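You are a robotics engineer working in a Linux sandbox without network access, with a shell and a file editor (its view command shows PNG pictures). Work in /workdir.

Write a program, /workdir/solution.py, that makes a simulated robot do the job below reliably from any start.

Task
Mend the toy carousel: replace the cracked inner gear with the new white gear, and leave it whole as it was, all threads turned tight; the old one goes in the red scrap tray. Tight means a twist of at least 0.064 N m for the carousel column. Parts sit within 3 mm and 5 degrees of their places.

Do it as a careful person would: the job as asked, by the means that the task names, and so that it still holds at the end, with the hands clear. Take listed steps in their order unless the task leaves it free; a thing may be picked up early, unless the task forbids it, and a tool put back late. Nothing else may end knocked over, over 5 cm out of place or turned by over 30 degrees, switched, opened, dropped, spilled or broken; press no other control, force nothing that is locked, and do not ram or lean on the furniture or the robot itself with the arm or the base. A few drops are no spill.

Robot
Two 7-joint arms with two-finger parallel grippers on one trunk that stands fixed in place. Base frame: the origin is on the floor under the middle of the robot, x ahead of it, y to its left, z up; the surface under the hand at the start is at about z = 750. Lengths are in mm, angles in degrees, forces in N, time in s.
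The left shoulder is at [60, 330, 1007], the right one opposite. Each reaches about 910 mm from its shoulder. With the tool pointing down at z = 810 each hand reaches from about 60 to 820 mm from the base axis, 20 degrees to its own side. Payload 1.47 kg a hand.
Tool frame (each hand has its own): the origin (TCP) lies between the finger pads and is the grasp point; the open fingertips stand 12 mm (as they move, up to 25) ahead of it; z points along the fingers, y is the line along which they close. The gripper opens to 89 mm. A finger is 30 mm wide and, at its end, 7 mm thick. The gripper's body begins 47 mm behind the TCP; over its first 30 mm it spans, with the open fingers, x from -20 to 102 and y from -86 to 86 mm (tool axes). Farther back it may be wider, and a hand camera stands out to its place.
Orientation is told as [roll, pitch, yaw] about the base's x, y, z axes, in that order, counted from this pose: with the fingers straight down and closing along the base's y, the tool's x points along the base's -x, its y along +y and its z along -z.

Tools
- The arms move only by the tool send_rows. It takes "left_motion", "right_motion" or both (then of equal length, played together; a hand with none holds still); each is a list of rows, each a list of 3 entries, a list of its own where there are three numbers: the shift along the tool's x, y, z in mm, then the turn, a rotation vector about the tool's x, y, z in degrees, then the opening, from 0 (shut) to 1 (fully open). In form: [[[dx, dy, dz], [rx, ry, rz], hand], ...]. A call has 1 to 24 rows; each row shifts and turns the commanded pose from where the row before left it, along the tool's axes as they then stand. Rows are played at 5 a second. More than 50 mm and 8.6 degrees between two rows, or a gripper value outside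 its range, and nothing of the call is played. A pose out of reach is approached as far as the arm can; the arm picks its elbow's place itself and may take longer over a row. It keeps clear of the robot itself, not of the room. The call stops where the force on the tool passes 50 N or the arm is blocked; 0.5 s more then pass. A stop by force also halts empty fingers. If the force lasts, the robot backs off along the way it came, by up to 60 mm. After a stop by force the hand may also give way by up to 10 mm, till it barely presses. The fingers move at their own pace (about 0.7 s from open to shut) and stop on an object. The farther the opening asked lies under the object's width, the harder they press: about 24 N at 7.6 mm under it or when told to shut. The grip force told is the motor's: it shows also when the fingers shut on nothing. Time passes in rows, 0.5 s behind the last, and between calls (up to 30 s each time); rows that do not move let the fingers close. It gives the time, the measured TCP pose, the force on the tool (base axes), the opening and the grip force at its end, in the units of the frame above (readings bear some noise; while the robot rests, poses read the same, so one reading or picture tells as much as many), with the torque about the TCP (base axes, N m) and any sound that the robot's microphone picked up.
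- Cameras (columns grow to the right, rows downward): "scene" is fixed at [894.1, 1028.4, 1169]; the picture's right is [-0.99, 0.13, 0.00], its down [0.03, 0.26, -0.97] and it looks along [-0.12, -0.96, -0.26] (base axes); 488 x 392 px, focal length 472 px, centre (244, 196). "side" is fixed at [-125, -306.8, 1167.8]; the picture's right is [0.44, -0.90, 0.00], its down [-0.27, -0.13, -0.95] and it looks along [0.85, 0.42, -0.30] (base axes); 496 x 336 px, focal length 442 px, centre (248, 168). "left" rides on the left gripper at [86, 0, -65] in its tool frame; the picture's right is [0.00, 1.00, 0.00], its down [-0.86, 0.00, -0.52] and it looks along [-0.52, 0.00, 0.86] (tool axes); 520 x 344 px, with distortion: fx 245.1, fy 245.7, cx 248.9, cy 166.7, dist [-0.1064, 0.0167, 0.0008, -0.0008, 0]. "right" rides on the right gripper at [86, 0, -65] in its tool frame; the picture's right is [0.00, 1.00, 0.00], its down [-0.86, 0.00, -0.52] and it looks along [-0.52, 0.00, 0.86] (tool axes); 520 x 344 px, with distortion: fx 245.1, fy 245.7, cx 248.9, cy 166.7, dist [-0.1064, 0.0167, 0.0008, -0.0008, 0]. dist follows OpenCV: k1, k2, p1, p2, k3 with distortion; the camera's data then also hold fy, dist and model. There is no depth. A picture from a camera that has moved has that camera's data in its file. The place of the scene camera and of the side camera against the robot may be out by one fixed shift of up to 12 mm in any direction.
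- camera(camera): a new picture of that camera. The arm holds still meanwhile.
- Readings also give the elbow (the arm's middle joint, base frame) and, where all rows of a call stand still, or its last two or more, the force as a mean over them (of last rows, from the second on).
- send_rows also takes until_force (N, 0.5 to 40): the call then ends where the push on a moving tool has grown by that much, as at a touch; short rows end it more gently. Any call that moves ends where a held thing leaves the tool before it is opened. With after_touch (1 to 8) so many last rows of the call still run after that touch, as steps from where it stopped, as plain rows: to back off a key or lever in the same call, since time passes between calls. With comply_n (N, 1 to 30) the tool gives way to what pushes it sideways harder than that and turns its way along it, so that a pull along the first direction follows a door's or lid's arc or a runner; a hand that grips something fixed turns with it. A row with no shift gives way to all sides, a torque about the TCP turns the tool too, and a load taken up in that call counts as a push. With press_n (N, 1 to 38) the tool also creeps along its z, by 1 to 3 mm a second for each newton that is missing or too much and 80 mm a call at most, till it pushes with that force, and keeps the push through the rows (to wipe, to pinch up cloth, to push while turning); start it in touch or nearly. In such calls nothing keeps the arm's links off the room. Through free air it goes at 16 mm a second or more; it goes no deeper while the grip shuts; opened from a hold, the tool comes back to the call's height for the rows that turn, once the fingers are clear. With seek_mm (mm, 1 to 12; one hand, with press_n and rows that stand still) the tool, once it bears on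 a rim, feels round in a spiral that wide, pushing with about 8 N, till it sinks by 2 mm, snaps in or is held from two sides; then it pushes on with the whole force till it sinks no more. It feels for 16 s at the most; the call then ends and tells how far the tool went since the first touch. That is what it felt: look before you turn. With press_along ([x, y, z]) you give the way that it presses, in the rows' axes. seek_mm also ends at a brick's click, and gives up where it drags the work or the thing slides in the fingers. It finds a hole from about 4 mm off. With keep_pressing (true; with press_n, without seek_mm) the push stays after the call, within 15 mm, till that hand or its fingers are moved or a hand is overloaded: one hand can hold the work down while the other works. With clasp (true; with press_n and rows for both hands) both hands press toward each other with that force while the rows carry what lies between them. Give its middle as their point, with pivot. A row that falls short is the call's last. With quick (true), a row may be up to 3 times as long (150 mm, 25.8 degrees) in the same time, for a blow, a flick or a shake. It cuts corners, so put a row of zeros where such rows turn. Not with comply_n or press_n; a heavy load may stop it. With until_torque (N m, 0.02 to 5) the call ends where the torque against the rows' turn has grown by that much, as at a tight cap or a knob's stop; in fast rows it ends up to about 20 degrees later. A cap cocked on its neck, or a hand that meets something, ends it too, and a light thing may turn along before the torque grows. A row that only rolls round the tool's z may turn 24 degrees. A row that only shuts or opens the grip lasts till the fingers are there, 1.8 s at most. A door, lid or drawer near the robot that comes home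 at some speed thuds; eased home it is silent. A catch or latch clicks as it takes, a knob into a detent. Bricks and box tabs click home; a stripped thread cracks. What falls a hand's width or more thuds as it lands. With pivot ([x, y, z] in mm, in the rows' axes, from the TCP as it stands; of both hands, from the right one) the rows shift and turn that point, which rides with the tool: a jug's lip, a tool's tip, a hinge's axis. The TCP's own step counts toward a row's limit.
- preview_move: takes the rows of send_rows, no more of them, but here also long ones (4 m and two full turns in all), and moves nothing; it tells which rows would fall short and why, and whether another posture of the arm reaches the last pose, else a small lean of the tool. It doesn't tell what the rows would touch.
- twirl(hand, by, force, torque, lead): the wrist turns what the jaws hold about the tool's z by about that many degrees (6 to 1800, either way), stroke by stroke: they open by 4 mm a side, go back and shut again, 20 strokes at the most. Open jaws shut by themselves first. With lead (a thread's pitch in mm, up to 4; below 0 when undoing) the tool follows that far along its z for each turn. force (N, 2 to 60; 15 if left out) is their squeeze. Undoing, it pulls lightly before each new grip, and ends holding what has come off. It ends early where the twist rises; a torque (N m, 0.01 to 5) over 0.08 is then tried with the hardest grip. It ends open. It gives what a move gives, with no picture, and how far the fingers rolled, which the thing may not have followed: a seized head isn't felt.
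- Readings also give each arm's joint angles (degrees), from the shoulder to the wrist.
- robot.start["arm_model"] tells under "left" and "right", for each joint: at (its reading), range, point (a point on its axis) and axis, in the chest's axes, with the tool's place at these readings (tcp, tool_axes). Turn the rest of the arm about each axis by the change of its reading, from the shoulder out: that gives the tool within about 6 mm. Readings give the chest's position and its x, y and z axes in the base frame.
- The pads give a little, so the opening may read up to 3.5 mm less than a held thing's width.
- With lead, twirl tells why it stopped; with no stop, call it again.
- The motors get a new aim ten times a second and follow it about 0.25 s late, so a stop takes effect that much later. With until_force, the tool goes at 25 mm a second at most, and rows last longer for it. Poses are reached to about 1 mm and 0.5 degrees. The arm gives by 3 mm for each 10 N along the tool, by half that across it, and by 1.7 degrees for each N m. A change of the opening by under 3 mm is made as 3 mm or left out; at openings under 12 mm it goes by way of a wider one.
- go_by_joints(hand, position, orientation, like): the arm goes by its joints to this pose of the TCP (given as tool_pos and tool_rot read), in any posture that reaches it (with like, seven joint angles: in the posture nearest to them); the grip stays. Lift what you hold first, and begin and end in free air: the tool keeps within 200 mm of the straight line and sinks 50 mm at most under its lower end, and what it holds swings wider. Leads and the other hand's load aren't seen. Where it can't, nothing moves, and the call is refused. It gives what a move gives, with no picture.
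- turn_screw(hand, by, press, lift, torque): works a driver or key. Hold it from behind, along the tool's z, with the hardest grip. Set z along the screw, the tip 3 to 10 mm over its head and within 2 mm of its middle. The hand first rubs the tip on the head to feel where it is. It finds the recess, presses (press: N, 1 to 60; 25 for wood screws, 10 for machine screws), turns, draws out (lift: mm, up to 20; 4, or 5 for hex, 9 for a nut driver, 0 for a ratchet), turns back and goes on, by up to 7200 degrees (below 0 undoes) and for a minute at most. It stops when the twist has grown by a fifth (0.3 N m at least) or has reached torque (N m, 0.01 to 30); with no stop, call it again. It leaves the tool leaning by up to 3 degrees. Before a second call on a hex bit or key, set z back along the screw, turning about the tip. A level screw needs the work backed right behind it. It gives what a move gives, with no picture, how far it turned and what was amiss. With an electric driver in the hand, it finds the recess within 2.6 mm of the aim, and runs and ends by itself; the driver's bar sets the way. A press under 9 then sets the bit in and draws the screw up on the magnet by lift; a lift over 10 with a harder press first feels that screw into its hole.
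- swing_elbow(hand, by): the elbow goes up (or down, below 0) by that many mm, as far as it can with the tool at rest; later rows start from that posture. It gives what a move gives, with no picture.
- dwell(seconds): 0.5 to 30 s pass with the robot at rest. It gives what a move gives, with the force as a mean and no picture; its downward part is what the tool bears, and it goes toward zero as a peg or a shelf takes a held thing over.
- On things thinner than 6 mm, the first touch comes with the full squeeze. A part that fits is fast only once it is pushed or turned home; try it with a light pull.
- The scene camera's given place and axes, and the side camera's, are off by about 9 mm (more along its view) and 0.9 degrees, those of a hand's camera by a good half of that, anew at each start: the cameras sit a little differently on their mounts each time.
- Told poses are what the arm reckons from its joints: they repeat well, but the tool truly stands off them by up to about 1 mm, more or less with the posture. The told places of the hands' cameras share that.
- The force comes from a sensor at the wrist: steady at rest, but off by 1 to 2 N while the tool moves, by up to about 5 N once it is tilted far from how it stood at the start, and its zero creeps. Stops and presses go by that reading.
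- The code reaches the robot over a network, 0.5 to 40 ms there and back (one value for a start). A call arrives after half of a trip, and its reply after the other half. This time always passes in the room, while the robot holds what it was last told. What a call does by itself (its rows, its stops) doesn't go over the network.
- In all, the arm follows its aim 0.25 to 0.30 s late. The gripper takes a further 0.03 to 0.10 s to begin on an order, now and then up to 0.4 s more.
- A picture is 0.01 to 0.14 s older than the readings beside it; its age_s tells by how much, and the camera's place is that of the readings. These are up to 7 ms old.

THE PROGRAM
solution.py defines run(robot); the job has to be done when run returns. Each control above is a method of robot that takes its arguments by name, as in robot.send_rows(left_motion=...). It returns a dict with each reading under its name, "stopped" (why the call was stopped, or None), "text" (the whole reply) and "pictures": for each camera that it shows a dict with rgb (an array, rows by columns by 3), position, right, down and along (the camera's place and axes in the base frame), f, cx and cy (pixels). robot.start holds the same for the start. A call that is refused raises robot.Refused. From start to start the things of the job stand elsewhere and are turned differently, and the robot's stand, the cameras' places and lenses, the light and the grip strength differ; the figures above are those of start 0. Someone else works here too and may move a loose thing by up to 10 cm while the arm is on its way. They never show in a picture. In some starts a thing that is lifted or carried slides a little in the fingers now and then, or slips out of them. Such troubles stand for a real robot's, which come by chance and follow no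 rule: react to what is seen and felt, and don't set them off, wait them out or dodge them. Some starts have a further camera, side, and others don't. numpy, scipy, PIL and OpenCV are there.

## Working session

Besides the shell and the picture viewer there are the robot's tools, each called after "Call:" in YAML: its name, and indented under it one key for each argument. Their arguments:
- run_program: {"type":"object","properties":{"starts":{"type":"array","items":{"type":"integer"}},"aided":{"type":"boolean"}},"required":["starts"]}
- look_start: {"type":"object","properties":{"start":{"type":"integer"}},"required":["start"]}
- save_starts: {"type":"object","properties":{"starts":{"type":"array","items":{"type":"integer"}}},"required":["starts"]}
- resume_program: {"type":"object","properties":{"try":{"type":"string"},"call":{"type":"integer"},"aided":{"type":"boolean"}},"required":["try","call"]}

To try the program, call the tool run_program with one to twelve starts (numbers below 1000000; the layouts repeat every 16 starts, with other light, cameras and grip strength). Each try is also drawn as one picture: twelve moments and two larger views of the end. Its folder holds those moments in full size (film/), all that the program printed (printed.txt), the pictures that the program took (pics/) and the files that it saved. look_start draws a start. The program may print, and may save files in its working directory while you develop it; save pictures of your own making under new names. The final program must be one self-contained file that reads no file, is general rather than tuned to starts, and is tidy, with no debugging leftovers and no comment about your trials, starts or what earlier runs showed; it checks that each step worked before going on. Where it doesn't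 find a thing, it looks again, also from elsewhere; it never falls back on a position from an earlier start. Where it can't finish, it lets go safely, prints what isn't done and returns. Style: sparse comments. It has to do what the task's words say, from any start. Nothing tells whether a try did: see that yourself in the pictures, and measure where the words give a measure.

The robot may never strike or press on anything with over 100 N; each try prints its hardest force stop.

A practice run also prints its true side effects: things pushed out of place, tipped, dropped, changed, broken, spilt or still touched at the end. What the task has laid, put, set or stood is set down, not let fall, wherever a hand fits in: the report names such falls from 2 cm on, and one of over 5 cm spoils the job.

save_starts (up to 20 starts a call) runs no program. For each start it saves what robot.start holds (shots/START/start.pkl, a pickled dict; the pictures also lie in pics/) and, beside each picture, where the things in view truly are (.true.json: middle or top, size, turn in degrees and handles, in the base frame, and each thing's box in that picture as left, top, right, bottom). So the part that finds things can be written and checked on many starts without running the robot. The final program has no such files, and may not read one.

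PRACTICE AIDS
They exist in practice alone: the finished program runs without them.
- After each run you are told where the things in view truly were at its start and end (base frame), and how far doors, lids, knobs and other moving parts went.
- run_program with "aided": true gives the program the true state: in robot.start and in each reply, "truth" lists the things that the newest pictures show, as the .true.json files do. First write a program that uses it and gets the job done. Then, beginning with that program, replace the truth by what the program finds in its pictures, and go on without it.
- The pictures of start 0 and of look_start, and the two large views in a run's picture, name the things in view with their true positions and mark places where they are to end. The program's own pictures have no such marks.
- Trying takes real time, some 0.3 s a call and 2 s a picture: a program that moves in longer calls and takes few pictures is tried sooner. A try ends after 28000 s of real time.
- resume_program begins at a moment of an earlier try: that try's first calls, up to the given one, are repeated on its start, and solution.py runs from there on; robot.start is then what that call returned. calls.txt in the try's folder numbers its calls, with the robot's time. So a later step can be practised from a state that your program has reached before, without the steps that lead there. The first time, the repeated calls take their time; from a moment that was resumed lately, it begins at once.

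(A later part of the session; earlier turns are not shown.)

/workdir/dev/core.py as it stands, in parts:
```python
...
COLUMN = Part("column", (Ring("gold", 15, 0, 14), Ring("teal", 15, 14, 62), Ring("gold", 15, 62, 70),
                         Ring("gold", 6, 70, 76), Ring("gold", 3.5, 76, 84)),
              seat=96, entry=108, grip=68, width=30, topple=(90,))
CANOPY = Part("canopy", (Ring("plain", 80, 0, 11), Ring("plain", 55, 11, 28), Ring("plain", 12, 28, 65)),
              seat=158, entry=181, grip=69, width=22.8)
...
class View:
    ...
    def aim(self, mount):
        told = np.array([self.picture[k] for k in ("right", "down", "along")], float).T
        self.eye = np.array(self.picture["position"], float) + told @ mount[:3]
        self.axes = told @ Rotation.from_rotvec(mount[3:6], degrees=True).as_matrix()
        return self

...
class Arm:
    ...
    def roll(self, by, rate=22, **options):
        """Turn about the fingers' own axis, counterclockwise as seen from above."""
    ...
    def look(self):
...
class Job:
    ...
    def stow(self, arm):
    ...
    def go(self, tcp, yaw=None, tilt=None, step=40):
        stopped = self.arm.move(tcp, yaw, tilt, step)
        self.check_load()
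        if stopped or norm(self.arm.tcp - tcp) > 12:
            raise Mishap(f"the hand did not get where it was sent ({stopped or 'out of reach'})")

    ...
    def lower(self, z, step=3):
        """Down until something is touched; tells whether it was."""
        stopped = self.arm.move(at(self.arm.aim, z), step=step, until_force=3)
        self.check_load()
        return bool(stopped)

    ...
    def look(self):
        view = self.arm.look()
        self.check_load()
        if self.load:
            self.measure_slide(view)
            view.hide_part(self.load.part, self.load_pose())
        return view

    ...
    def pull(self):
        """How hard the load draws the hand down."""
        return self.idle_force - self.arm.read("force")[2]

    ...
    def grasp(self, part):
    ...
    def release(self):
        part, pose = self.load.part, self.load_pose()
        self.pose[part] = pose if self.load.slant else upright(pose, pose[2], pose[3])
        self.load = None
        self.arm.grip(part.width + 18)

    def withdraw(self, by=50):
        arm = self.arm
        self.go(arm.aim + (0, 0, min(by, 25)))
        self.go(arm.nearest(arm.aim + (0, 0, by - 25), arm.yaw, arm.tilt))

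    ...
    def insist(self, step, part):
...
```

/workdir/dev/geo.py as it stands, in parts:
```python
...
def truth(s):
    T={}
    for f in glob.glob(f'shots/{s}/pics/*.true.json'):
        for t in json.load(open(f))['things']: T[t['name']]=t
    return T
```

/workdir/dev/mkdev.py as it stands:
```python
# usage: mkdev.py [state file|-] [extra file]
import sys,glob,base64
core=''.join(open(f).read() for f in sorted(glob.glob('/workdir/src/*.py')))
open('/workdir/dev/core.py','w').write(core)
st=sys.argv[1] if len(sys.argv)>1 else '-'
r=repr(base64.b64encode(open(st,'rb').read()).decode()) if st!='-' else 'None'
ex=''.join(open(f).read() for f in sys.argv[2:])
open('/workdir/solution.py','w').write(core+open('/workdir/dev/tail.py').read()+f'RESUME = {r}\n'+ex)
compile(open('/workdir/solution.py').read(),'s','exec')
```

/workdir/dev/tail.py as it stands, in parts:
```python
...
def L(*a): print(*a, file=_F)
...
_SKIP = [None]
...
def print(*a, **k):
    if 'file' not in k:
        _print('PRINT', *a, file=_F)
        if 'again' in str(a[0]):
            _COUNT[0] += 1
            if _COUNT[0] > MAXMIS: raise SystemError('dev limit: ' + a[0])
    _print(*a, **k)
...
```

```bash
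cd /workdir && cat > dev/sumz.py <<'EOF'
import sys,re,numpy as np
w=lambda a,p=360:(a+p/2)%p-p/2
for d in sys.argv[1:]:
    try: T={t[0]:t[1] for t in map(eval,open(d+'/truth.txt'))}
    except Exception: continue
    on=False; out=[]; b0=None; last={}
    for l in open(d+'/log.txt'):
        m=re.match(r'#(\d+) pic',l)
        if l.startswith('=== fit column'): on=True; b0=last.get('base',{}).get('yaw')
        if l.startswith('=== fit canopy'): on=False
        if on and l.startswith('> snug'): out.append('S')
        if on and l.startswith('> tighten'): out.append('T')
        if m:
            t=T.get(int(m[1]),{}); last.update(t)
            if on and 'base' in t and b0 is not None and 'T' in out: out.append(f"{w(t['base']['yaw']-b0):.0f}")
    if 'T' in out: print(d.split('/')[-1],*out)
EOF
python dev/sumz.py runs/0[3-6]*_start* | tail -90
```

```text
030_start16 T -1 -1 -1 -1 -1 -3 S -3
030_start18 T 10 10 10 10 10 10 S 10
030_start19 T 1 1 1 1 1 1 S 0
030_start23 T 2 2 1 1 0 0 S 0
030_start25 T 2 2 1 1 -2 -2 S -2
030_start27 T 0 0 0 -3 -3 -4 S -7
030_start29 T 5 5 5 5 5 5 S S 5
030_start31 T 0 0 0 0 1 1 S 1
030_start37 T 0 0 0 0 -1 -1 S -1
030_start42 T 0 0 0 -1 S -1 -1 S -2
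032_start18 T S
034_start19 T 0 0 0 -2 -2 -2 S -2
035_start71 T S 0 0 S 0 0 0 0 S 0
035_start72 T 3 3 3 3 1 1 S 1
035_start73 T 0 0 0 -1 -1 -1 S -1
035_start74 T -2 -2 -2 -2 -2 -2 S -3
035_start75 T -1 -1 -1 -1 -1 -1 S -1
035_start76 T 0 0 0 0 -2 -4 S -4
035_start77 T 1 S 1 1 1 S 1 1 S 0
035_start78 T 1 1 1 1 1 0 S 0
035_start79 T -1 -1 -1 -2 -2 -2 S -3
035_start80 T S -1 -1 -1 -1 -1 -1 S -1
035_start81 T 0 0 0 -1 0 0 S 0
036_start82 T 2 2 2 2 2 2 S 2
038_start83 T 0 0 0 -1 -1 -1 S -1
038_start84 T 0 0 0 0 0 0 S 0
038_start85 T S 2 2 0 0 0 0 S 0
038_start86 T 0 0 0 0 0 0 S 0
038_start87 T 3 3 3 3 2 2 S 1
038_start88 T 0 0 0 0 1 1 S 1
038_start89 T 2 2 2 2 2 2 S 2
038_start90 T 1 1 1 1 1 1 S 1
038_start91 T 6 7 7 7 7 7 S 7
038_start92 T 0 0 0 0 0 0 S 0
038_start93 T S 0 0 0 0 0 0 S 0
038_start94 T 2 2 2 2 2 2 S 2
039_start100 T 3 2 2 1 0 0 S 0
039_start101 T 0 -1 -1 -1 -1 -2 S -2
039_start102 T 4 4 4 4 4 4 S 4
039_start103 T 0 0 0 0 -4 -4 S -4
039_start104 T 3 3 3 3 3 3 S 3
039_start105 T S 0 0 0 0 0 0 S 0
039_start85 T 3 3 3 3 3 3 S 3
039_start95 T 0 0 0 0 0 0 S 0
039_start96 T 2 2 -1 -1 -1 -1 S -1
039_start97 T 0 0 0 0 0 0 S 0
039_start98 T 0 0 S 0 0 0 0 S 0
039_start99 T 2 2 2 2 1 1 S 1
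040_start106 T 0 0 0 0 0 -1 S -4
040_start107 T 0 -1 -1 -1 S 1 1 S 1
040_start108 T 0 S 0 0 0 -1 -1 S -1
040_start109 T -1 -1 -1 -1 S -1 -1 S -1
040_start110 T 0 0 -1 0 0 -1 S -1
040_start111 T 0 S 0 -5 -5 -5 -5 S -5
040_start113 T 0 0 0 0 0 0 S 0
041_start111 T 0 0 0 0 0 0 S 0
041_start112 T 0 -10 -10 -8 -9 -9 S -9
041_start114 T 2 2 2 2 2 2 S 2
041_start116 T 0 0 0 0 0 0 S 0
041_start118 T -2 -4 -4 -4 -4 -4 S -5
041_start122 T 0 -1 0 0 1 1 S 0
041_start128 T 1 0 0 0 0 S 0 S 0
044_start115 T S S
046_start141 T 0 -2 -3 -3 S -3 -5 S -6
046_start145 T 0 0 0 0 0 S 0 S 0
049_start141 T -6 -10 -9 -9 -10 S -11 S -11
049_start142 T -1 -2 -3 -4 -3 S -3 S -2
049_start144 T -2 -2 -2 -3 -4 -4 S -4
052_start145 T S S S
053_start143 T 2 2 2 2 2 2 S 2
054_start146 T S
055_start159 T -1 -1 -1 -1 -1 -1 S -1
055_start162 T 2 -2 -2 -2 -2 -2 S -2
055_start163 T 3 3 3 3 3 3 S 3
055_start164 T 0 0 0 0 0 -2 S -3
055_start165 T 0 -2 -2 -6 -6 -7 S -7
055_start166 T 0 0 S 0 0 0 S 0 S 0
055_start167 T 0 0 0 0 S 0 0 S 0
055_start168 T 1 1 1 1 1 1 S 1
057_start178 T 1 1 1 1 1 1 S 1
058_start178 T 0 0 0 0 0 0 S 0
059_start181 T 0 0 0 0 0 0 S 0
059_start182 T 3 3 2 2 2 2 S 2
059_start184 T -1 -2 -3 -3 -3 -3 S -3
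059_start185 T 1 1 1 1 -1 -1 S -2
059_start186 T 2 5 5 5 3 6 S 3
061_start187 T 0 0 0 0 0 0 S 0
061_start191 T 1 1 1 1 1 1 S 1
061_start196 T 0 0 0 0 0 0 S 0
```

```bash
cd /workdir && for r in 049_start141 055_start165 061_start196; do echo "##### $r"; awk '/=== fit column/{on=1} /=== fit canopy/{on=0} on' runs/$r/log.txt | awk '/> tighten/{t=1} t' | grep -v "spot\|drop\|pic" | cut -c1-200 | head -62; done
```

```text
##### 049_start141
> tighten
#464 t566 l11 until_torque=0.05 press_n=3 p[418.0 386.0 916.0] r[0.1 0.0 78.4] F[2.5 -1.6 2.5] T[0.180 0.180 0.000] w29.6 f27.2  
> column_holds
#465 t566 l1  p[417.6 386.0 916.1] r[0.0 0.0 78.5] F[4.0 -1.3 0.4] T[-0.030 0.040 -0.020] w29.6 f28.0  
#466 t567 l1  p[417.6 386.2 916.1] r[0.0 0.0 78.5] F[3.4 -1.4 -2.1] T[-0.090 -0.090 -0.010] w29.6 f28.4  
#467 t568 l1  p[416.9 386.1 916.6] r[-0.2 0.0 78.6] F[3.3 -0.4 -4.6] T[0.010 -0.180 -0.020] w29.6 f28.1  
#468 t569 l1  p[417.2 385.7 916.3] r[0.0 -0.1 78.6] F[3.5 -0.7 -1.2] T[0.020 -0.040 -0.010] w29.6 f27.5  
> regrip
#469 t570 l1  p[416.0 386.7 916.6] r[0.5 0.1 79.0] F[0.2 0.2 0.2] T[-0.020 0.070 -0.020] w48.4 f0.0  
#470 t572 l11  p[416.0 386.5 916.5] r[-0.1 -0.2 -60.6] F[-0.4 0.5 0.2] T[-0.050 -0.030 -0.020] w48.4 f0.0  
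#471 t573 l1  p[416.1 386.4 916.6] r[-0.1 -0.2 -60.9] F[-0.4 0.3 0.2] T[-0.040 -0.020 -0.020] w48.4 f0.0  
   see column True [417.9 383.4 849.3 -30.0] moved 1.8 ERR [-0.1 -0.6] true [418.0, 384.0, 892.0] yaw -177.0 tilt 0
#473 t574 l1  p[418.0 383.4 916.4] r[0.1 0.3 -60.9] F[0.1 -0.2 0.3] T[0.040 0.040 -0.010] w48.4 f0.1  
#474 t575 l1  p[417.9 383.4 916.5] r[0.1 0.3 -60.9] F[-0.1 0.0 0.4] T[0.010 0.020 -0.020] w30.0 f28.8  
#475 t576 l2  p[417.4 384.2 916.9] r[-0.1 -0.1 -61.0] F[0.7 -5.5 0.8] T[-0.220 0.020 -0.010] w30.0 f28.1  
#476 t580 l11 until_torque=0.05 press_n=3 p[416.5 388.7 916.0] r[0.5 0.0 79.3] F[-3.6 4.0 3.0] T[-0.110 0.040 -0.020] w30.0 f27.9  
> regrip
#477 t581 l1  p[416.1 389.1 915.8] r[0.3 0.1 79.2] F[-0.1 -0.2 0.4] T[0.040 0.020 -0.010] w47.6 f0.0  
#478 t584 l11  p[417.1 386.8 915.1] r[-0.3 0.0 -60.9] F[-0.2 0.4 0.2] T[-0.040 0.010 -0.020] w47.6 f0.0  
#479 t585 l1  p[417.0 387.0 915.2] r[-0.3 0.2 -61.0] F[0.0 0.1 0.2] T[0.000 0.030 -0.020] w47.6 f0.1  
   see column True [416.3 387.4 848.3 110.3] moved 1.8 ERR [0.3 -0.6] true [416.0, 388.0, 891.0] yaw -37.0 tilt 0
#481 t586 l1  p[415.7 386.9 915.0] r[0.2 0.0 -60.5] F[0.0 0.2 0.5] T[-0.010 0.030 -0.010] w47.6 f0.1  
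#482 t587 l1  p[416.8 388.2 915.3] r[0.2 0.0 -60.5] F[-0.2 0.2 0.4] T[-0.020 0.000 -0.020] w47.6 f0.1  
#483 t587 l1  p[416.4 386.8 915.3] r[-0.2 0.2 -60.5] F[0.1 0.2 0.1] T[-0.010 0.050 -0.020] w47.6 f0.2  
#484 t588 l1  p[416.5 386.9 915.4] r[-0.2 0.2 -61.0] F[0.7 0.6 0.2] T[-0.040 0.050 -0.030] w30.0 f27.4  
#485 t592 l11 until_torque=0.05 press_n=3 p[415.8 388.1 914.8] r[0.0 0.0 78.9] F[-1.9 2.7 2.7] T[0.010 -0.200 -0.020] w30.0 f28.3  
> regrip
#486 t593 l1  p[416.4 387.1 913.8] r[0.5 0.2 78.8] F[0.1 0.0 0.1] T[0.020 0.050 -0.020] w47.6 f0.0  
#487 t596 l11  p[416.3 386.8 913.3] r[-0.1 -0.3 -60.2] F[0.1 0.0 0.3] T[0.010 0.050 -0.010] w47.6 f0.0  
#488 t597 l1  p[416.5 386.9 913.3] r[-0.1 -0.3 -60.5] F[0.1 0.1 0.4] T[0.000 0.050 -0.020] w47.6 f0.0  
   see column True [416.5 386.4 847.8 -110.2] moved 1.6 ERR [0.5 -0.6] true [416.0, 387.0, 891.0] yaw 103.0 tilt 0
#490 t598 l1  p[416.1 386.7 913.5] r[-0.4 0.4 -60.5] F[0.0 0.1 0.1] T[0.000 0.050 -0.030] w47.6 f0.2  
#491 t598 l1  p[415.9 386.6 913.4] r[0.1 0.2 -61.0] F[0.0 0.0 0.3] T[0.020 0.030 -0.020] w47.6 f0.0  
#492 t599 l1  p[416.9 385.8 913.3] r[-0.1 -0.3 -61.0] F[0.0 0.3 0.2] T[-0.030 0.040 -0.020] w47.6 f0.1  
#493 t600 l1  p[416.6 385.6 913.3] r[-0.2 -0.3 -60.5] F[-1.3 -0.6 0.4] T[-0.030 0.070 -0.010] w29.6 f28.0  
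#494 t604 l11 until_torque=0.05 press_n=3 p[418.7 386.7 912.8] r[-0.1 0.1 78.7] F[3.2 1.4 -0.1] T[0.090 0.270 -0.040] w29.6 f28.3  
> regrip
#495 t605 l1  p[419.0 386.4 912.7] r[0.0 0.1 78.5] F[-0.2 0.2 0.0] T[-0.010 0.010 -0.020] w47.6 f0.1  
#496 t608 l11  p[417.1 386.0 911.5] r[0.4 -0.4 -60.7] F[-0.2 0.3 0.4] T[-0.030 0.010 -0.020] w47.6 f0.0  
#497 t609 l1  p[417.1 386.3 911.6] r[0.4 -0.3 -60.9] F[-0.2 0.3 0.3] T[-0.030 0.000 -0.020] w47.6 f0.1  
   see column True [419.4 383.9 847.2 29.2] moved 1.8 ERR [0.4 -1.1] true [419.0, 385.0, 890.0] yaw -118.0 tilt 0
#499 t610 l1  p[419.1 383.6 911.3] r[-0.1 -0.1 -60.9] F[0.3 0.3 0.2] T[-0.020 0.080 -0.030] w47.6 f0.1  
#500 t610 l1  p[420.2 383.8 911.5] r[-0.1 -0.2 -60.9] F[-0.1 0.0 0.2] T[0.000 0.010 -0.030] w47.6 f0.1  
#501 t611 l1  p[419.2 383.3 911.4] r[0.1 0.3 -60.9] F[-0.1 0.2 0.4] T[-0.020 0.020 -0.020] w47.6 f0.1  
#502 t612 l1  p[419.4 383.4 911.5] r[0.1 0.3 -60.9] F[0.9 0.7 0.4] T[-0.020 0.050 -0.020] w29.6 f27.3  
#503 t613 l3  p[418.4 385.1 912.0] r[0.3 -0.2 -61.1] F[4.0 -3.6 1.0] T[-0.190 -0.110 -0.010] w29.6 f28.2  
#504 t616 l11 until_torque=0.05 press_n=3 p[417.3 387.4 911.0] r[0.1 0.1 78.9] F[2.1 -0.6 2.4] T[-0.040 -0.050 0.000] w29.6 f27.7  
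> regrip
#505 t617 l1  p[416.5 387.2 909.7] r[0.1 0.1 78.8] F[-0.4 0.2 0.3] T[-0.010 -0.020 -0.020] w48.4 f0.1  
#506 t620 l11  p[416.7 387.6 909.7] r[-0.2 0.2 -60.4] F[-0.3 0.2 0.1] T[-0.010 -0.010 -0.020] w48.4 f0.1  
#507 t620 l1  p[416.7 387.5 909.7] r[-0.2 0.2 -60.7] F[-0.4 0.2 0.1] T[-0.010 -0.030 -0.030] w48.4 f0.0  
   see column True [418.1 385.6 846.5 169.1] moved 1.9 ERR [1.1 -0.4] true [417.0, 386.0, 889.0] yaw 22.0 tilt 0
#509 t621 l1  p[418.0 385.4 909.8] r[-0.2 0.2 -60.7] F[0.0 0.2 0.5] T[-0.010 0.030 -0.020] w48.4 f0.0  
#510 t623 l1  p[417.8 385.3 910.1] r[0.3 0.0 -60.7] F[-0.8 -0.3 0.7] T[-0.020 0.000 -0.020] w29.6 f28.2  
#511 t626 l11 until_torque=0.05 press_n=3 p[417.5 386.0 909.3] r[0.2 0.1 121.3] F[0.4 0.6 0.0] T[-0.040 0.040 0.000] w29.6 f28.1 STOP the torque grew by the amount asked; the commanded pose is now the
> snug
#512 t626 l1  p[417.5 386.1 909.3] r[0.2 0.1 120.3] F[0.0 0.4 0.1] T[-0.020 -0.030 -0.010] w29.6 f28.0  
#513 t627 l1  p[417.6 386.1 909.3] r[0.2 0.1 119.3] F[0.3 0.1 0.4] T[0.030 0.040 -0.010] w29.6 f28.5  
#514 t628 l1  p[417.6 386.1 909.3] r[0.2 0.1 118.3] F[-0.1 0.4 0.4] T[-0.010 0.000 -0.010] w29.6 f27.9  
#515 t630 l7 until_torque=0.05 press_n=3 p[418.3 386.1 909.3] r[0.2 0.1 78.5] F[1.4 0.3 4.0] T[-0.010 0.100 -0.010] w29.6 f27.5  
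> regrip
#516 t631 l1  p[418.2 386.1 909.2] r[0.2 0.1 78.5] F[0.0 0.1 0.1] T[0.010 0.040 -0.020] w48.4 f0.2  
##### 055_start165
> tighten
#479 t631 l10 until_torque=0.05 press_n=3 p[648.2 128.4 916.6] r[0.1 -0.1 50.7] F[-0.8 1.9 2.2] T[0.060 0.020 0.010] w29.6 f27.9  
> column_holds
#480 t632 l1  p[648.2 128.4 916.6] r[0.1 -0.1 50.8] F[-0.5 2.4 1.1] T[0.040 -0.030 -0.010] w29.6 f27.6  
#481 t633 l1  p[648.2 128.4 916.6] r[0.1 -0.1 50.9] F[0.7 1.9 -1.9] T[0.020 -0.110 0.010] w29.6 f28.1  
#482 t634 l1  p[647.9 128.0 916.8] r[0.1 -0.2 50.9] F[1.0 1.7 -4.2] T[0.130 -0.150 0.010] w29.6 f27.5  
#483 t634 l1  p[647.6 127.4 917.0] r[-0.1 -0.3 50.9] F[1.3 1.6 -3.7] T[0.190 -0.060 -0.020] w29.6 f27.8  
> regrip
#484 t636 l1  p[648.1 127.5 916.8] r[0.0 -0.2 50.9] F[-0.2 -0.5 -0.1] T[0.070 -0.030 0.010] w47.7 f0.0  
#485 t639 l11  p[647.2 126.3 919.2] r[0.2 -0.1 -88.8] F[-0.1 -0.4 0.2] T[0.040 -0.020 0.000] w47.7 f0.2  
#486 t640 l1  p[647.6 126.7 918.7] r[0.2 0.0 -89.1] F[-0.1 -0.5 0.0] T[0.070 -0.030 0.000] w47.7 f0.0  
   see column True [648.1 126.9 848.8 -20.2] moved 0.6 ERR [0.1 0.9] true [648.0, 126.0, 892.0] yaw -159.0 tilt 0
#488 t640 l1  p[648.4 127.2 918.6] r[0.2 0.0 -89.1] F[-0.2 -0.4 -0.1] T[0.060 -0.050 0.000] w47.7 f0.0  
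#489 t641 l1  p[647.6 126.7 918.7] r[-0.3 -0.3 -88.5] F[-0.1 -0.3 0.3] T[0.040 -0.040 0.000] w47.7 f0.1  
#490 t642 l1  p[648.5 126.3 918.8] r[-0.1 0.4 -89.1] F[-0.1 -0.4 0.2] T[0.050 -0.040 0.000] w47.7 f0.1  
#491 t643 l1  p[648.0 126.4 918.8] r[-0.1 0.4 -89.1] F[-2.4 0.2 0.4] T[0.020 -0.030 0.000] w30.0 f27.9  
#492 t647 l11 until_torque=0.05 press_n=3 p[650.1 128.8 918.5] r[0.0 -0.2 50.5] F[3.0 1.0 2.0] T[0.020 0.180 0.010] w30.0 f27.9  
> regrip
#493 t648 l1  p[648.2 126.6 915.8] r[0.0 -0.2 50.9] F[0.1 -0.2 0.2] T[0.030 0.010 -0.010] w47.7 f0.0  
#494 t651 l11  p[647.6 126.6 916.3] r[0.0 0.3 -88.3] F[-0.1 -0.6 0.3] T[0.090 -0.020 0.000] w47.7 f0.1  
#495 t652 l1  p[647.8 126.6 916.3] r[0.0 0.3 -88.6] F[-0.2 -0.7 0.2] T[0.100 -0.040 0.000] w47.7 f0.0  
   see column True [650.3 127.6 848.0 119.3] moved 1.3 ERR [0.3 0.6] true [650.0, 127.0, 891.0] yaw -20.0 tilt 0
#497 t652 l1  p[650.5 127.7 915.8] r[0.0 0.3 -88.6] F[0.0 -0.6 0.1] T[0.090 -0.010 0.000] w47.7 f0.1  
#498 t654 l1  p[650.0 128.3 915.4] r[0.1 -0.1 -88.6] F[-1.8 0.3 0.0] T[0.080 0.030 0.010] w30.0 f27.2  
#499 t654 l2  p[649.0 128.4 915.7] r[0.4 -0.1 -89.0] F[4.0 -0.5 -0.2] T[0.070 -0.150 0.010] w30.0 f27.8  
#500 t658 l11 until_torque=0.05 press_n=3 p[649.7 128.1 914.9] r[0.0 0.2 51.0] F[3.0 0.3 2.4] T[0.130 0.190 0.020] w30.0 f27.8  
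> regrip
#501 t659 l1  p[650.0 128.1 914.9] r[0.1 0.3 50.9] F[-0.3 -0.3 0.1] T[0.050 -0.050 0.000] w47.7 f0.1  
#502 t662 l11  p[646.8 127.8 911.8] r[0.1 -0.2 -88.6] F[-0.1 -0.3 0.1] T[0.060 -0.030 0.000] w47.7 f0.1  
#503 t663 l1  p[647.2 127.3 911.8] r[0.1 -0.2 -88.9] F[-0.1 -0.7 0.1] T[0.110 -0.030 -0.010] w47.7 f0.0  
   see column True [650.0 127.7 847.5 -100.9] moved 0.7 ERR [0.0 0.7] true [650.0, 127.0, 891.0] yaw 119.0 tilt 0
#505 t664 l1  p[649.6 127.9 911.9] r[-0.1 0.2 -89.0] F[-0.3 -0.5 0.0] T[0.070 -0.050 0.000] w47.7 f0.0  
#506 t664 l1  p[651.0 128.4 912.1] r[0.2 -0.2 -88.9] F[-0.1 -0.2 0.1] T[0.050 -0.030 0.000] w47.7 f0.1  
#507 t665 l1  p[649.4 126.8 911.6] r[-0.1 0.2 -89.0] F[-0.1 -0.6 0.0] T[0.090 -0.020 -0.010] w47.7 f0.1  
#508 t666 l1  p[649.8 126.8 911.8] r[-0.1 0.2 -89.0] F[1.6 -0.5 0.0] T[0.050 -0.030 -0.020] w29.6 f28.2  
#509 t667 l2  p[648.5 127.0 912.5] r[0.4 0.1 -89.0] F[4.3 -1.5 0.0] T[0.040 -0.320 -0.010] w29.6 f28.1  
#510 t672 l11 until_torque=0.05 press_n=3 p[647.6 126.7 911.3] r[-0.1 0.2 51.0] F[2.4 -2.3 1.7] T[0.120 0.000 0.010] w29.6 f27.8  
> regrip
#511 t672 l1  p[646.7 126.8 909.4] r[-0.1 0.2 51.0] F[-0.2 -0.4 0.2] T[0.070 -0.030 0.000] w47.7 f0.1  
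#512 t675 l10  p[647.0 127.6 910.0] r[-0.3 -0.2 -88.7] F[-0.3 -0.6 0.1] T[0.080 -0.060 -0.010] w47.7 f0.2  
#513 t676 l1  p[646.8 127.1 910.2] r[-0.3 -0.2 -89.0] F[-0.3 -0.5 0.0] T[0.070 -0.050 -0.010] w47.7 f0.1  
   see column True [646.7 125.0 846.9 39.0] moved 1.0 ERR [-0.3 0.0] true [647.0, 125.0, 890.0] yaw -101.0 tilt 0
#515 t677 l1  p[647.0 124.6 910.2] r[0.2 0.1 -89.0] F[-0.3 -0.6 0.0] T[0.090 -0.040 0.000] w47.7 f0.2  
#516 t678 l1  p[646.2 125.5 909.9] r[0.1 0.1 -89.0] F[-0.3 -0.5 0.2] T[0.070 -0.050 -0.010] w47.7 f0.0  
#517 t678 l1  p[647.1 124.5 910.2] r[0.2 0.1 -89.0] F[-0.1 -0.4 0.1] T[0.070 -0.020 0.000] w47.7 f0.0  
#518 t679 l1  p[646.7 125.0 910.5] r[-0.2 -0.1 -89.4] F[-1.5 1.6 0.8] T[0.060 0.030 -0.020] w29.2 f27.6  
#519 t684 l11 until_torque=0.05 press_n=3 p[647.4 126.1 910.0] r[0.0 -0.1 50.2] F[-1.9 3.0 2.9] T[0.210 -0.130 0.010] w29.2 f27.6  
> regrip
#520 t685 l1  p[647.4 126.1 910.1] r[0.0 -0.1 50.0] F[-0.3 -0.6 0.1] T[0.090 -0.050 0.000] w48.5 f0.0  
#521 t688 l11  p[646.6 125.1 908.0] r[-0.2 -0.2 -88.8] F[0.0 -0.4 0.1] T[0.070 0.000 0.000] w48.5 f0.1  
#522 t689 l1  p[646.5 124.7 908.0] r[-0.2 -0.2 -89.1] F[-0.1 -0.5 -0.2] T[0.070 -0.020 0.000] w48.5 f0.1  
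   see column True [646.9 125.0 846.4 178.3] moved 1.2 ERR [-0.1 0.0] true [647.0, 125.0, 889.0] yaw 39.0 tilt 0
#524 t690 l1  p[647.0 125.1 907.8] r[0.2 0.1 -88.6] F[-0.2 -0.6 -0.2] T[0.090 -0.040 0.000] w48.5 f0.0  
#525 t691 l1  p[646.7 125.2 907.9] r[0.1 0.1 -89.2] F[-1.7 -0.3 0.5] T[0.070 -0.010 0.000] w29.6 f27.7  
#526 t694 l11 until_torque=0.05 press_n=3 p[647.7 125.8 907.4] r[0.1 0.0 50.8] F[-1.4 1.9 1.5] T[0.090 -0.010 0.010] w29.6 f28.0  
> regrip
#527 t695 l1  p[647.4 124.9 906.2] r[0.1 0.0 50.8] F[-0.3 -0.6 0.2] T[0.090 -0.050 0.000] w48.5 f0.1  
#528 t698 l11  p[647.2 124.5 905.9] r[0.1 0.2 -88.9] F[-0.6 -0.7 0.3] T[0.090 -0.090 -0.010] w48.5 f0.0  
#529 t699 l1  p[647.0 124.7 906.0] r[0.1 0.2 -89.1] F[-0.5 -0.4 0.3] T[0.050 -0.080 -0.010] w48.5 f0.1  
   see column True [647.6 125.1 845.5 -41.7] moved 1.0 ERR [0.6 0.1] true [647.0, 125.0, 889.0] yaw 178.0 tilt 0
#531 t700 l1  p[647.9 125.4 906.1] r[0.1 0.2 -89.1] F[-0.4 -0.5 0.3] T[0.060 -0.070 0.000] w48.5 f0.1  
#532 t701 l1  p[648.1 125.4 905.8] r[-0.3 0.0 -89.1] F[-0.2 -0.6 0.2] T[0.100 -0.050 0.000] w48.5 f0.0  
##### 061_start196
> tighten
#447 t610 r11 until_torque=0.05 press_n=3 p[642.7 -142.3 918.6] r[0.0 0.1 87.6] F[-1.0 0.0 2.3] T[-0.110 -0.060 0.020] w30.0 f27.9  
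> column_holds
#448 t611 r1  p[642.7 -142.3 918.6] r[0.0 0.1 87.7] F[-0.7 0.3 1.5] T[-0.110 -0.070 0.000] w30.0 f27.7  
#449 t612 r1  p[642.6 -142.3 918.6] r[0.0 0.1 87.7] F[0.7 0.7 -1.7] T[-0.080 -0.100 0.000] w30.0 f28.1  
#450 t612 r1  p[642.6 -142.3 918.6] r[0.0 0.1 87.7] F[0.9 0.9 -4.9] T[-0.090 -0.120 0.000] w30.0 f27.8  
#451 t613 r1  p[642.7 -142.3 918.6] r[0.0 0.1 87.7] F[-0.6 0.6 -4.0] T[-0.100 -0.080 0.000] w30.0 f27.7  
> regrip
#452 t614 r1  p[642.9 -142.2 919.6] r[0.0 0.1 87.7] F[-0.7 0.7 -0.8] T[-0.110 -0.100 0.010] w47.6 f0.1  
#453 t617 r11  p[642.7 -142.3 919.5] r[0.3 -0.1 -52.1] F[-0.7 0.6 -1.1] T[-0.080 -0.100 0.010] w47.6 f0.0  
#454 t618 r1  p[642.7 -142.3 919.4] r[0.2 -0.1 -52.1] F[-0.8 0.6 -1.1] T[-0.090 -0.110 0.010] w47.6 f0.1  
   see column True [643.0 -142.7 851.2 -7.9] moved 0.5 ERR [-0.0 -0.7] true [643.0, -142.0, 892.0] yaw -158.0 tilt 0
#456 t619 r1  p[642.7 -143.5 919.2] r[-0.2 0.2 -52.1] F[-0.9 0.6 -0.9] T[-0.100 -0.120 0.020] w47.6 f0.1  
#457 t620 r1  p[643.8 -142.2 919.4] r[-0.2 0.2 -52.1] F[-1.0 0.5 -0.8] T[-0.070 -0.140 0.010] w47.6 f0.0  
#458 t620 r1  p[642.7 -142.4 919.3] r[0.2 -0.1 -52.1] F[-0.5 0.7 -1.0] T[-0.110 -0.070 0.010] w47.6 f0.2  
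#459 t621 r1  p[642.6 -142.5 919.4] r[0.2 -0.1 -52.1] F[-1.1 0.1 -0.6] T[-0.080 -0.070 0.020] w29.7 f28.7  
#460 t624 r11 until_torque=0.05 press_n=3 p[642.8 -142.8 919.0] r[-0.1 0.1 87.5] F[-2.7 0.1 3.7] T[-0.100 -0.050 0.030] w29.7 f28.0  
> regrip
#461 t626 r1  p[642.8 -142.9 918.9] r[-0.1 0.0 87.3] F[-0.7 0.6 -0.5] T[-0.090 -0.100 0.010] w47.6 f0.1  
#462 t628 r11  p[642.3 -142.2 916.3] r[0.5 -0.4 -51.6] F[-0.7 0.8 -0.7] T[-0.120 -0.100 0.010] w47.6 f0.1  
#463 t629 r1  p[642.5 -142.6 916.3] r[0.4 -0.4 -51.9] F[-0.6 0.4 -0.8] T[-0.070 -0.090 0.010] w47.6 f0.1  
   see column True [642.9 -142.5 850.6 131.7] moved 0.1 ERR [-0.1 -0.5] true [643.0, -142.0, 891.0] yaw -18.0 tilt 0
#465 t630 r1  p[642.6 -143.1 916.3] r[-0.2 0.1 -52.4] F[-0.9 0.8 -1.1] T[-0.120 -0.120 0.020] w47.6 f0.0  
#466 t631 r1  p[644.0 -141.7 916.5] r[-0.2 0.1 -51.9] F[-0.8 0.6 -0.8] T[-0.100 -0.110 0.010] w47.6 f0.1  
#467 t632 r1  p[642.0 -143.0 915.9] r[0.2 -0.2 -52.4] F[-0.9 0.5 -0.9] T[-0.080 -0.130 0.020] w47.6 f0.0  
#468 t632 r1  p[642.8 -142.7 916.4] r[0.2 -0.3 -52.4] F[0.7 1.4 -0.8] T[-0.100 -0.100 0.010] w29.1 f27.8  
#469 t636 r10 until_torque=0.05 press_n=3 p[642.9 -142.5 916.0] r[-0.1 0.1 87.9] F[-1.6 0.8 3.6] T[-0.330 0.040 0.010] w29.1 f27.1  
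> regrip
#470 t637 r1  p[642.8 -142.5 915.9] r[-0.1 0.1 87.9] F[-0.5 0.4 -0.8] T[-0.070 -0.070 0.010] w48.4 f0.0  
#471 t641 r10  p[642.4 -143.1 912.6] r[0.2 0.2 -52.4] F[-0.5 0.4 -1.0] T[-0.070 -0.070 0.010] w48.4 f0.1  
#472 t641 r1  p[642.4 -143.0 912.8] r[0.2 0.1 -52.4] F[-0.6 0.7 -0.8] T[-0.110 -0.100 0.020] w48.4 f0.0  
   see column True [642.9 -142.6 849.9 -88.2] moved 0.4 ERR [-0.1 -0.6] true [643.0, -142.0, 891.0] yaw 122.0 tilt 0
#474 t642 r1  p[642.4 -143.0 912.8] r[0.2 0.2 -52.4] F[-0.5 0.5 -0.9] T[-0.090 -0.080 0.020] w48.4 f0.0  
#475 t643 r1  p[643.1 -142.6 912.4] r[-0.1 -0.2 -51.9] F[-0.7 0.8 -0.7] T[-0.120 -0.100 0.010] w48.4 f0.0  
#476 t644 r1  p[642.8 -142.8 912.5] r[-0.1 -0.2 -52.0] F[-3.1 -0.5 -0.2] T[-0.110 -0.110 0.000] w29.7 f27.8  
#477 t647 r11 until_torque=0.05 press_n=3 p[642.8 -142.7 912.2] r[0.1 0.1 88.0] F[-1.9 0.1 2.5] T[-0.120 -0.010 0.030] w29.7 f28.3  
> regrip
#478 t648 r1  p[643.0 -142.5 910.2] r[0.1 0.1 87.8] F[-0.7 0.6 -1.1] T[-0.090 -0.100 0.020] w47.6 f0.1  
#479 t651 r10  p[642.4 -141.8 909.5] r[-0.1 -0.2 -52.0] F[-0.7 0.8 -0.5] T[-0.130 -0.090 0.020] w47.6 f0.1  
#480 t652 r1  p[642.7 -142.1 909.5] r[0.0 -0.2 -52.2] F[-0.8 0.6 -1.1] T[-0.090 -0.120 0.010] w47.6 f0.0  
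   see column True [642.9 -142.8 849.2 52.0] moved 0.4 ERR [-0.1 -0.8] true [643.0, -142.0, 890.0] yaw -99.0 tilt 0
#482 t653 r1  p[642.7 -143.3 909.6] r[0.0 -0.2 -52.2] F[-0.8 0.5 -1.0] T[-0.080 -0.120 0.010] w47.6 f0.1  
#483 t654 r1  p[643.5 -142.8 909.6] r[0.0 -0.2 -52.2] F[-0.7 0.6 -0.8] T[-0.100 -0.110 0.010] w47.6 f0.0  
#484 t654 r1  p[643.0 -142.1 909.9] r[-0.1 0.2 -52.1] F[-0.8 0.6 -0.2] T[-0.060 -0.110 0.000] w47.6 f0.0  
#485 t656 r1  p[642.6 -142.5 910.1] r[-0.1 0.2 -52.1] F[-0.7 0.2 -0.6] T[-0.080 -0.050 0.010] w30.0 f28.2  
#486 t659 r11 until_torque=0.05 press_n=3 p[642.9 -143.0 909.7] r[0.0 -0.1 87.6] F[-2.2 0.4 2.5] T[-0.150 -0.100 0.030] w30.0 f28.4  
> regrip
#487 t660 r1  p[643.1 -143.0 907.5] r[0.0 -0.1 88.0] F[-0.6 0.3 -0.7] T[-0.060 -0.090 0.010] w47.6 f0.0  
#488 t664 r11  p[642.8 -142.4 908.0] r[-0.2 0.0 -51.8] F[-0.8 0.5 -0.9] T[-0.090 -0.120 0.010] w47.6 f0.0  
#489 t664 r1  p[642.7 -142.4 907.9] r[-0.2 0.0 -51.8] F[-0.8 0.5 -0.9] T[-0.080 -0.120 0.010] w47.6 f0.0  
   see column True [643.0 -142.8 848.3 -168.3] moved 0.5 ERR [-0.0 -0.8] true [643.0, -142.0, 889.0] yaw 41.0 tilt 0
#491 t665 r1  p[643.8 -142.4 908.1] r[0.1 0.4 -52.3] F[-0.6 0.6 -0.9] T[-0.100 -0.090 0.010] w47.6 f0.1  
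#492 t666 r1  p[642.8 -143.6 908.1] r[-0.2 0.0 -52.3] F[-0.7 0.8 -1.0] T[-0.120 -0.100 0.020] w47.6 f0.0  
#493 t667 r1  p[642.8 -142.2 908.0] r[0.3 -0.3 -52.3] F[-0.6 0.7 -0.6] T[-0.100 -0.090 0.020] w47.6 f0.2  
#494 t668 r1  p[642.6 -142.4 908.0] r[0.2 -0.3 -52.3] F[-1.3 0.6 -0.6] T[-0.140 -0.100 0.000] w30.0 f28.0  
#495 t671 r10 until_torque=0.05 press_n=3 p[642.9 -142.7 907.6] r[0.0 0.1 87.7] F[-1.5 -0.3 1.9] T[-0.120 0.190 0.010] w30.0 f27.5  
> regrip
#496 t672 r1  p[642.4 -142.0 905.3] r[-0.2 0.1 88.0] F[-0.5 0.6 -0.9] T[-0.100 -0.070 0.010] w47.6 f0.1  
#497 t675 r11  p[643.0 -142.3 905.0] r[0.3 -0.3 -51.8] F[-0.9 0.6 -0.9] T[-0.100 -0.130 0.010] w47.6 f0.0  
#498 t676 r1  p[642.9 -142.2 905.1] r[0.3 -0.2 -51.9] F[-0.9 0.5 -0.7] T[-0.080 -0.130 0.010] w47.6 f0.0  
   see column True [642.9 -142.8 847.9 -28.3] moved 0.3 ERR [-0.1 -0.8] true [643.0, -142.0, 889.0] yaw -179.0 tilt 0
#500 t676 r1  p[643.2 -143.4 905.7] r[-0.1 0.1 -52.0] F[-0.7 0.6 -1.0] T[-0.090 -0.100 0.010] w47.6 f0.1  
```

```bash
cd /workdir && grep "^===" runs/061_start196/log.txt | tail -3; cat > dev/x_turn.py <<'EOF'
def EXPERIMENT(robot):
    job = Job(robot)
    job.grasp(COLUMN)
    arm = job.arm
    z = arm.aim[2]
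    job.go(arm.aim + (0, 0, 8), step=4)
    L('pull', job.pull())
    arm.roll(-50, 8)
    job.lower(z - 3)
    job.release()
    job.withdraw()
    job.look()
    _SKIP[0] = None
    job.insist(job.fit, CANOPY)
    job.stow(job.arm)
EOF
ls runs/061_start196/state_*
```

```text
=== fit platform at call 394
=== fit column at call 425
=== fit canopy at call 525
runs/061_start196/state_179.bin
runs/061_start196/state_202.bin
runs/061_start196/state_227.bin
runs/061_start196/state_250.bin
runs/061_start196/state_284.bin
runs/061_start196/state_338.bin
runs/061_start196/state_364.bin
runs/061_start196/state_394.bin
runs/061_start196/state_425.bin
runs/061_start196/state_525.bin
runs/061_start196/state_64.bin
runs/061_start196/state_87.bin
```

```bash
cd /workdir && python dev/mkdev.py runs/061_start196/state_525.bin dev/x_turn.py && echo ok
```

```text
ok
```

Call:
resume_program:
  try: "061_start196"
  call: 525
  aided: true

```text
start 196: the program ran to its end; ended at 750 s after 44 calls; force stops 0; side effects: none; picture: runs/062_start196/film.png
truly, at the start (base frame, mm): carousel base middle [642.0, -142.0, 804.0], turned -139.0 degrees; white gear middle [819.0, 165.0, 766.0], turned -159.0 degrees; carousel cover middle [642.0, -142.0, 799.0], turned -139.0 degrees; horse platform middle [642.0, -142.0, 855.0], turned -139.0 degrees; striped canopy middle [642.0, -142.0, 941.0], turned -139.0 degrees; carousel column middle [642.0, -142.0, 888.0], turned -139.0 degrees; scrap tray top [485.0, -232.0, 754.0], turned -125.0 degrees; red scrap tray middle [485.0, -232.0, 759.0], turned -125.0 degrees
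truly, at the end (base frame, mm): carousel base middle [644.0, -144.0, 804.0], turned 171.0 degrees; white gear middle [608.0, -139.0, 782.0], turned 172.0 degrees; carousel cover middle [644.0, -145.0, 799.0], turned 171.0 degrees; horse platform middle [645.0, -144.0, 855.0], turned 171.0 degrees; striped canopy middle [644.0, -144.0, 941.0], turned -141.0 degrees; carousel column middle [644.0, -144.0, 889.0], turned 14.0 degrees; cracked inner gear middle [484.0, -231.0, 766.0], turned -168.0 degrees; scrap tray top [485.0, -232.0, 754.0], turned -125.0 degrees
truly, parts that move: rear wheels turns from 0 (shut) to 360 (open) degrees: 0 at the start, 0 to 0 on the way, 0 at the end; drive stick turns from 0 (shut) to 25 (open) degrees: -0 at the start, -0 to -0 on the way, -0 at the end; front wheels turns from 0 (shut) to 360 (open) degrees: 0 at the start, 0 to 0 on the way, 0 at the end; pink box lid turns from 0 (shut) to 115 (open) degrees: -0 at the start, -0 to -0 on the way, -0 at the end
```

```bash
cd /workdir && cp dev/final_060.py solution.py && cmp solution.py runs/060_start196/solution.py && echo same && ls runs/060_start193/pics | tail -50 | tr '\n' ' '; ls runs/060_start193/film; cat dev/mont.py
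```

```text
same
342_left.json 342_left.png 351_left.json 351_left.png 365_left.json 365_left.png 371_left.json 371_left.png 375_left.json 375_left.png 384_left.json 384_left.png 395_left.json 395_left.png 400_left.json 400_left.png 405_left.json 405_left.png 414_left.json 414_left.png 424_left.json 424_left.png 431_left.json 431_left.png 435_left.json 435_left.png 445_left.json 445_left.png 459_left.json 459_left.png 468_left.json 468_left.png 478_left.json 478_left.png 487_left.json 487_left.png 497_left.json 497_left.png 506_left.json 506_left.png 530_left.json 530_left.png 535_left.json 535_left.png 539_left.json 539_left.png 545_left.json 545_left.png 553_left.json 553_left.png 00_0s.png
01_27s.png
02_63s.png
03_84s.png
04_110s.png
05_157s.png
06_197s.png
07_279s.png
08_343s.png
09_424s.png
10_580s.png
11_621s.png
import sys
from PIL import Image, ImageDraw
# usage: out scale cols rot files...
out, sc, cols, rot = sys.argv[1], float(sys.argv[2]), int(sys.argv[3]), int(sys.argv[4])
ims=[]
for f in sys.argv[5:]:
    im=Image.open(f).convert('RGB').rotate(rot,expand=True)
    im=im.resize((int(im.width*sc),int(im.height*sc)),Image.LANCZOS)
    ImageDraw.Draw(im).text((3,3),'/'.join(f.split('/')[-3:]).replace('/pics',''),fill=(255,255,0))
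    ims.append(im)
w=max(i.width for i in ims);h=max(i.height for i in ims)
M=Image.new('RGB',(w*min(cols,len(ims)),h*((len(ims)+cols-1)//cols)))
for k,i in enumerate(ims): M.paste(i,((k%cols)*w,(k//cols)*h))
M.save(out)
```

View /workdir/runs/060_start188/film.png

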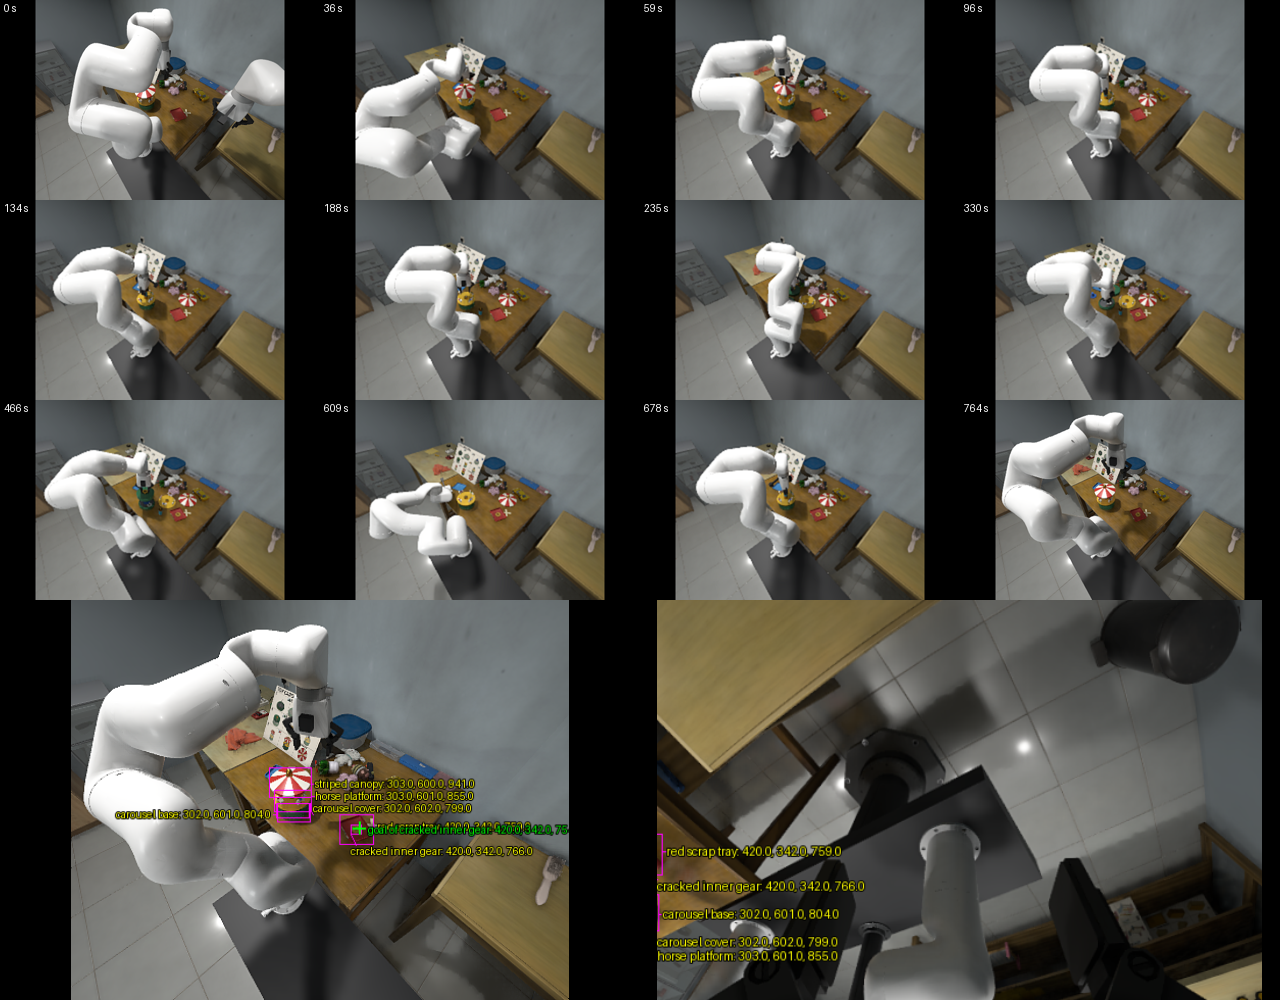

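```bash
cd /workdir && for s in 193 197; do ls runs/060_start$s/pics/*.png | grep -v "000_" | awk -F/ '{print $NF}' | tr '\n' ' '; echo; done; python dev/mont.py dev/v.png 0.5 6 0 $(ls runs/060_start193/pics/*.png | awk -F'[/_]' '$(NF-1)>=265 && $(NF-1)<=375') $(ls runs/060_start197/pics/*.png | awk -F'[/_]' '$(NF-1)>=260 && $(NF-1)<=360')
```

```text
010_left.png 014_left.png 017_left.png 021_left.png 025_left.png 031_left.png 034_left.png 039_left.png 044_left.png 049_left.png 061_left.png 068_left.png 073_left.png 078_left.png 087_left.png 097_left.png 108_left.png 116_left.png 127_left.png 134_left.png 141_left.png 151_left.png 161_left.png 176_left.png 182_left.png 188_left.png 192_left.png 203_left.png 210_left.png 215_left.png 220_left.png 228_left.png 235_left.png 240_left.png 245_left.png 255_left.png 262_left.png 268_left.png 275_left.png 279_left.png 286_left.png 292_left.png 300_left.png 306_left.png 310_left.png 321_left.png 331_left.png 338_left.png 342_left.png 351_left.png 365_left.png 371_left.png 375_left.png 384_left.png 395_left.png 400_left.png 405_left.png 414_left.png 424_left.png 431_left.png 435_left.png 445_left.png 459_left.png 468_left.png 478_left.png 487_left.png 497_left.png 506_left.png 530_left.png 535_left.png 539_left.png 545_left.png 553_left.png 
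012_left.png 015_left.png 019_left.png 022_left.png 026_left.png 032_left.png 035_left.png 040_left.png 045_left.png 049_left.png 062_left.png 069_left.png 074_left.png 079_left.png 085_left.png 095_left.png 103_left.png 110_left.png 117_left.png 124_left.png 131_left.png 141_left.png 148_left.png 163_left.png 169_left.png 175_left.png 179_left.png 190_left.png 197_left.png 202_left.png 207_left.png 218_left.png 224_left.png 230_left.png 234_left.png 245_left.png 252_left.png 257_left.png 262_left.png 267_left.png 271_left.png 276_left.png 285_left.png 289_left.png 293_left.png 304_left.png 316_left.png 321_left.png 325_left.png 335_left.png 349_left.png 354_left.png 358_left.png 365_left.png 374_left.png 380_left.png 384_left.png 393_left.png 403_left.png 408_left.png 412_left.png 423_left.png 437_left.png 445_left.png 454_left.png 462_left.png 469_left.png 478_left.png 502_left.png 507_left.png 511_left.png 518_left.png 528_left.png 
```

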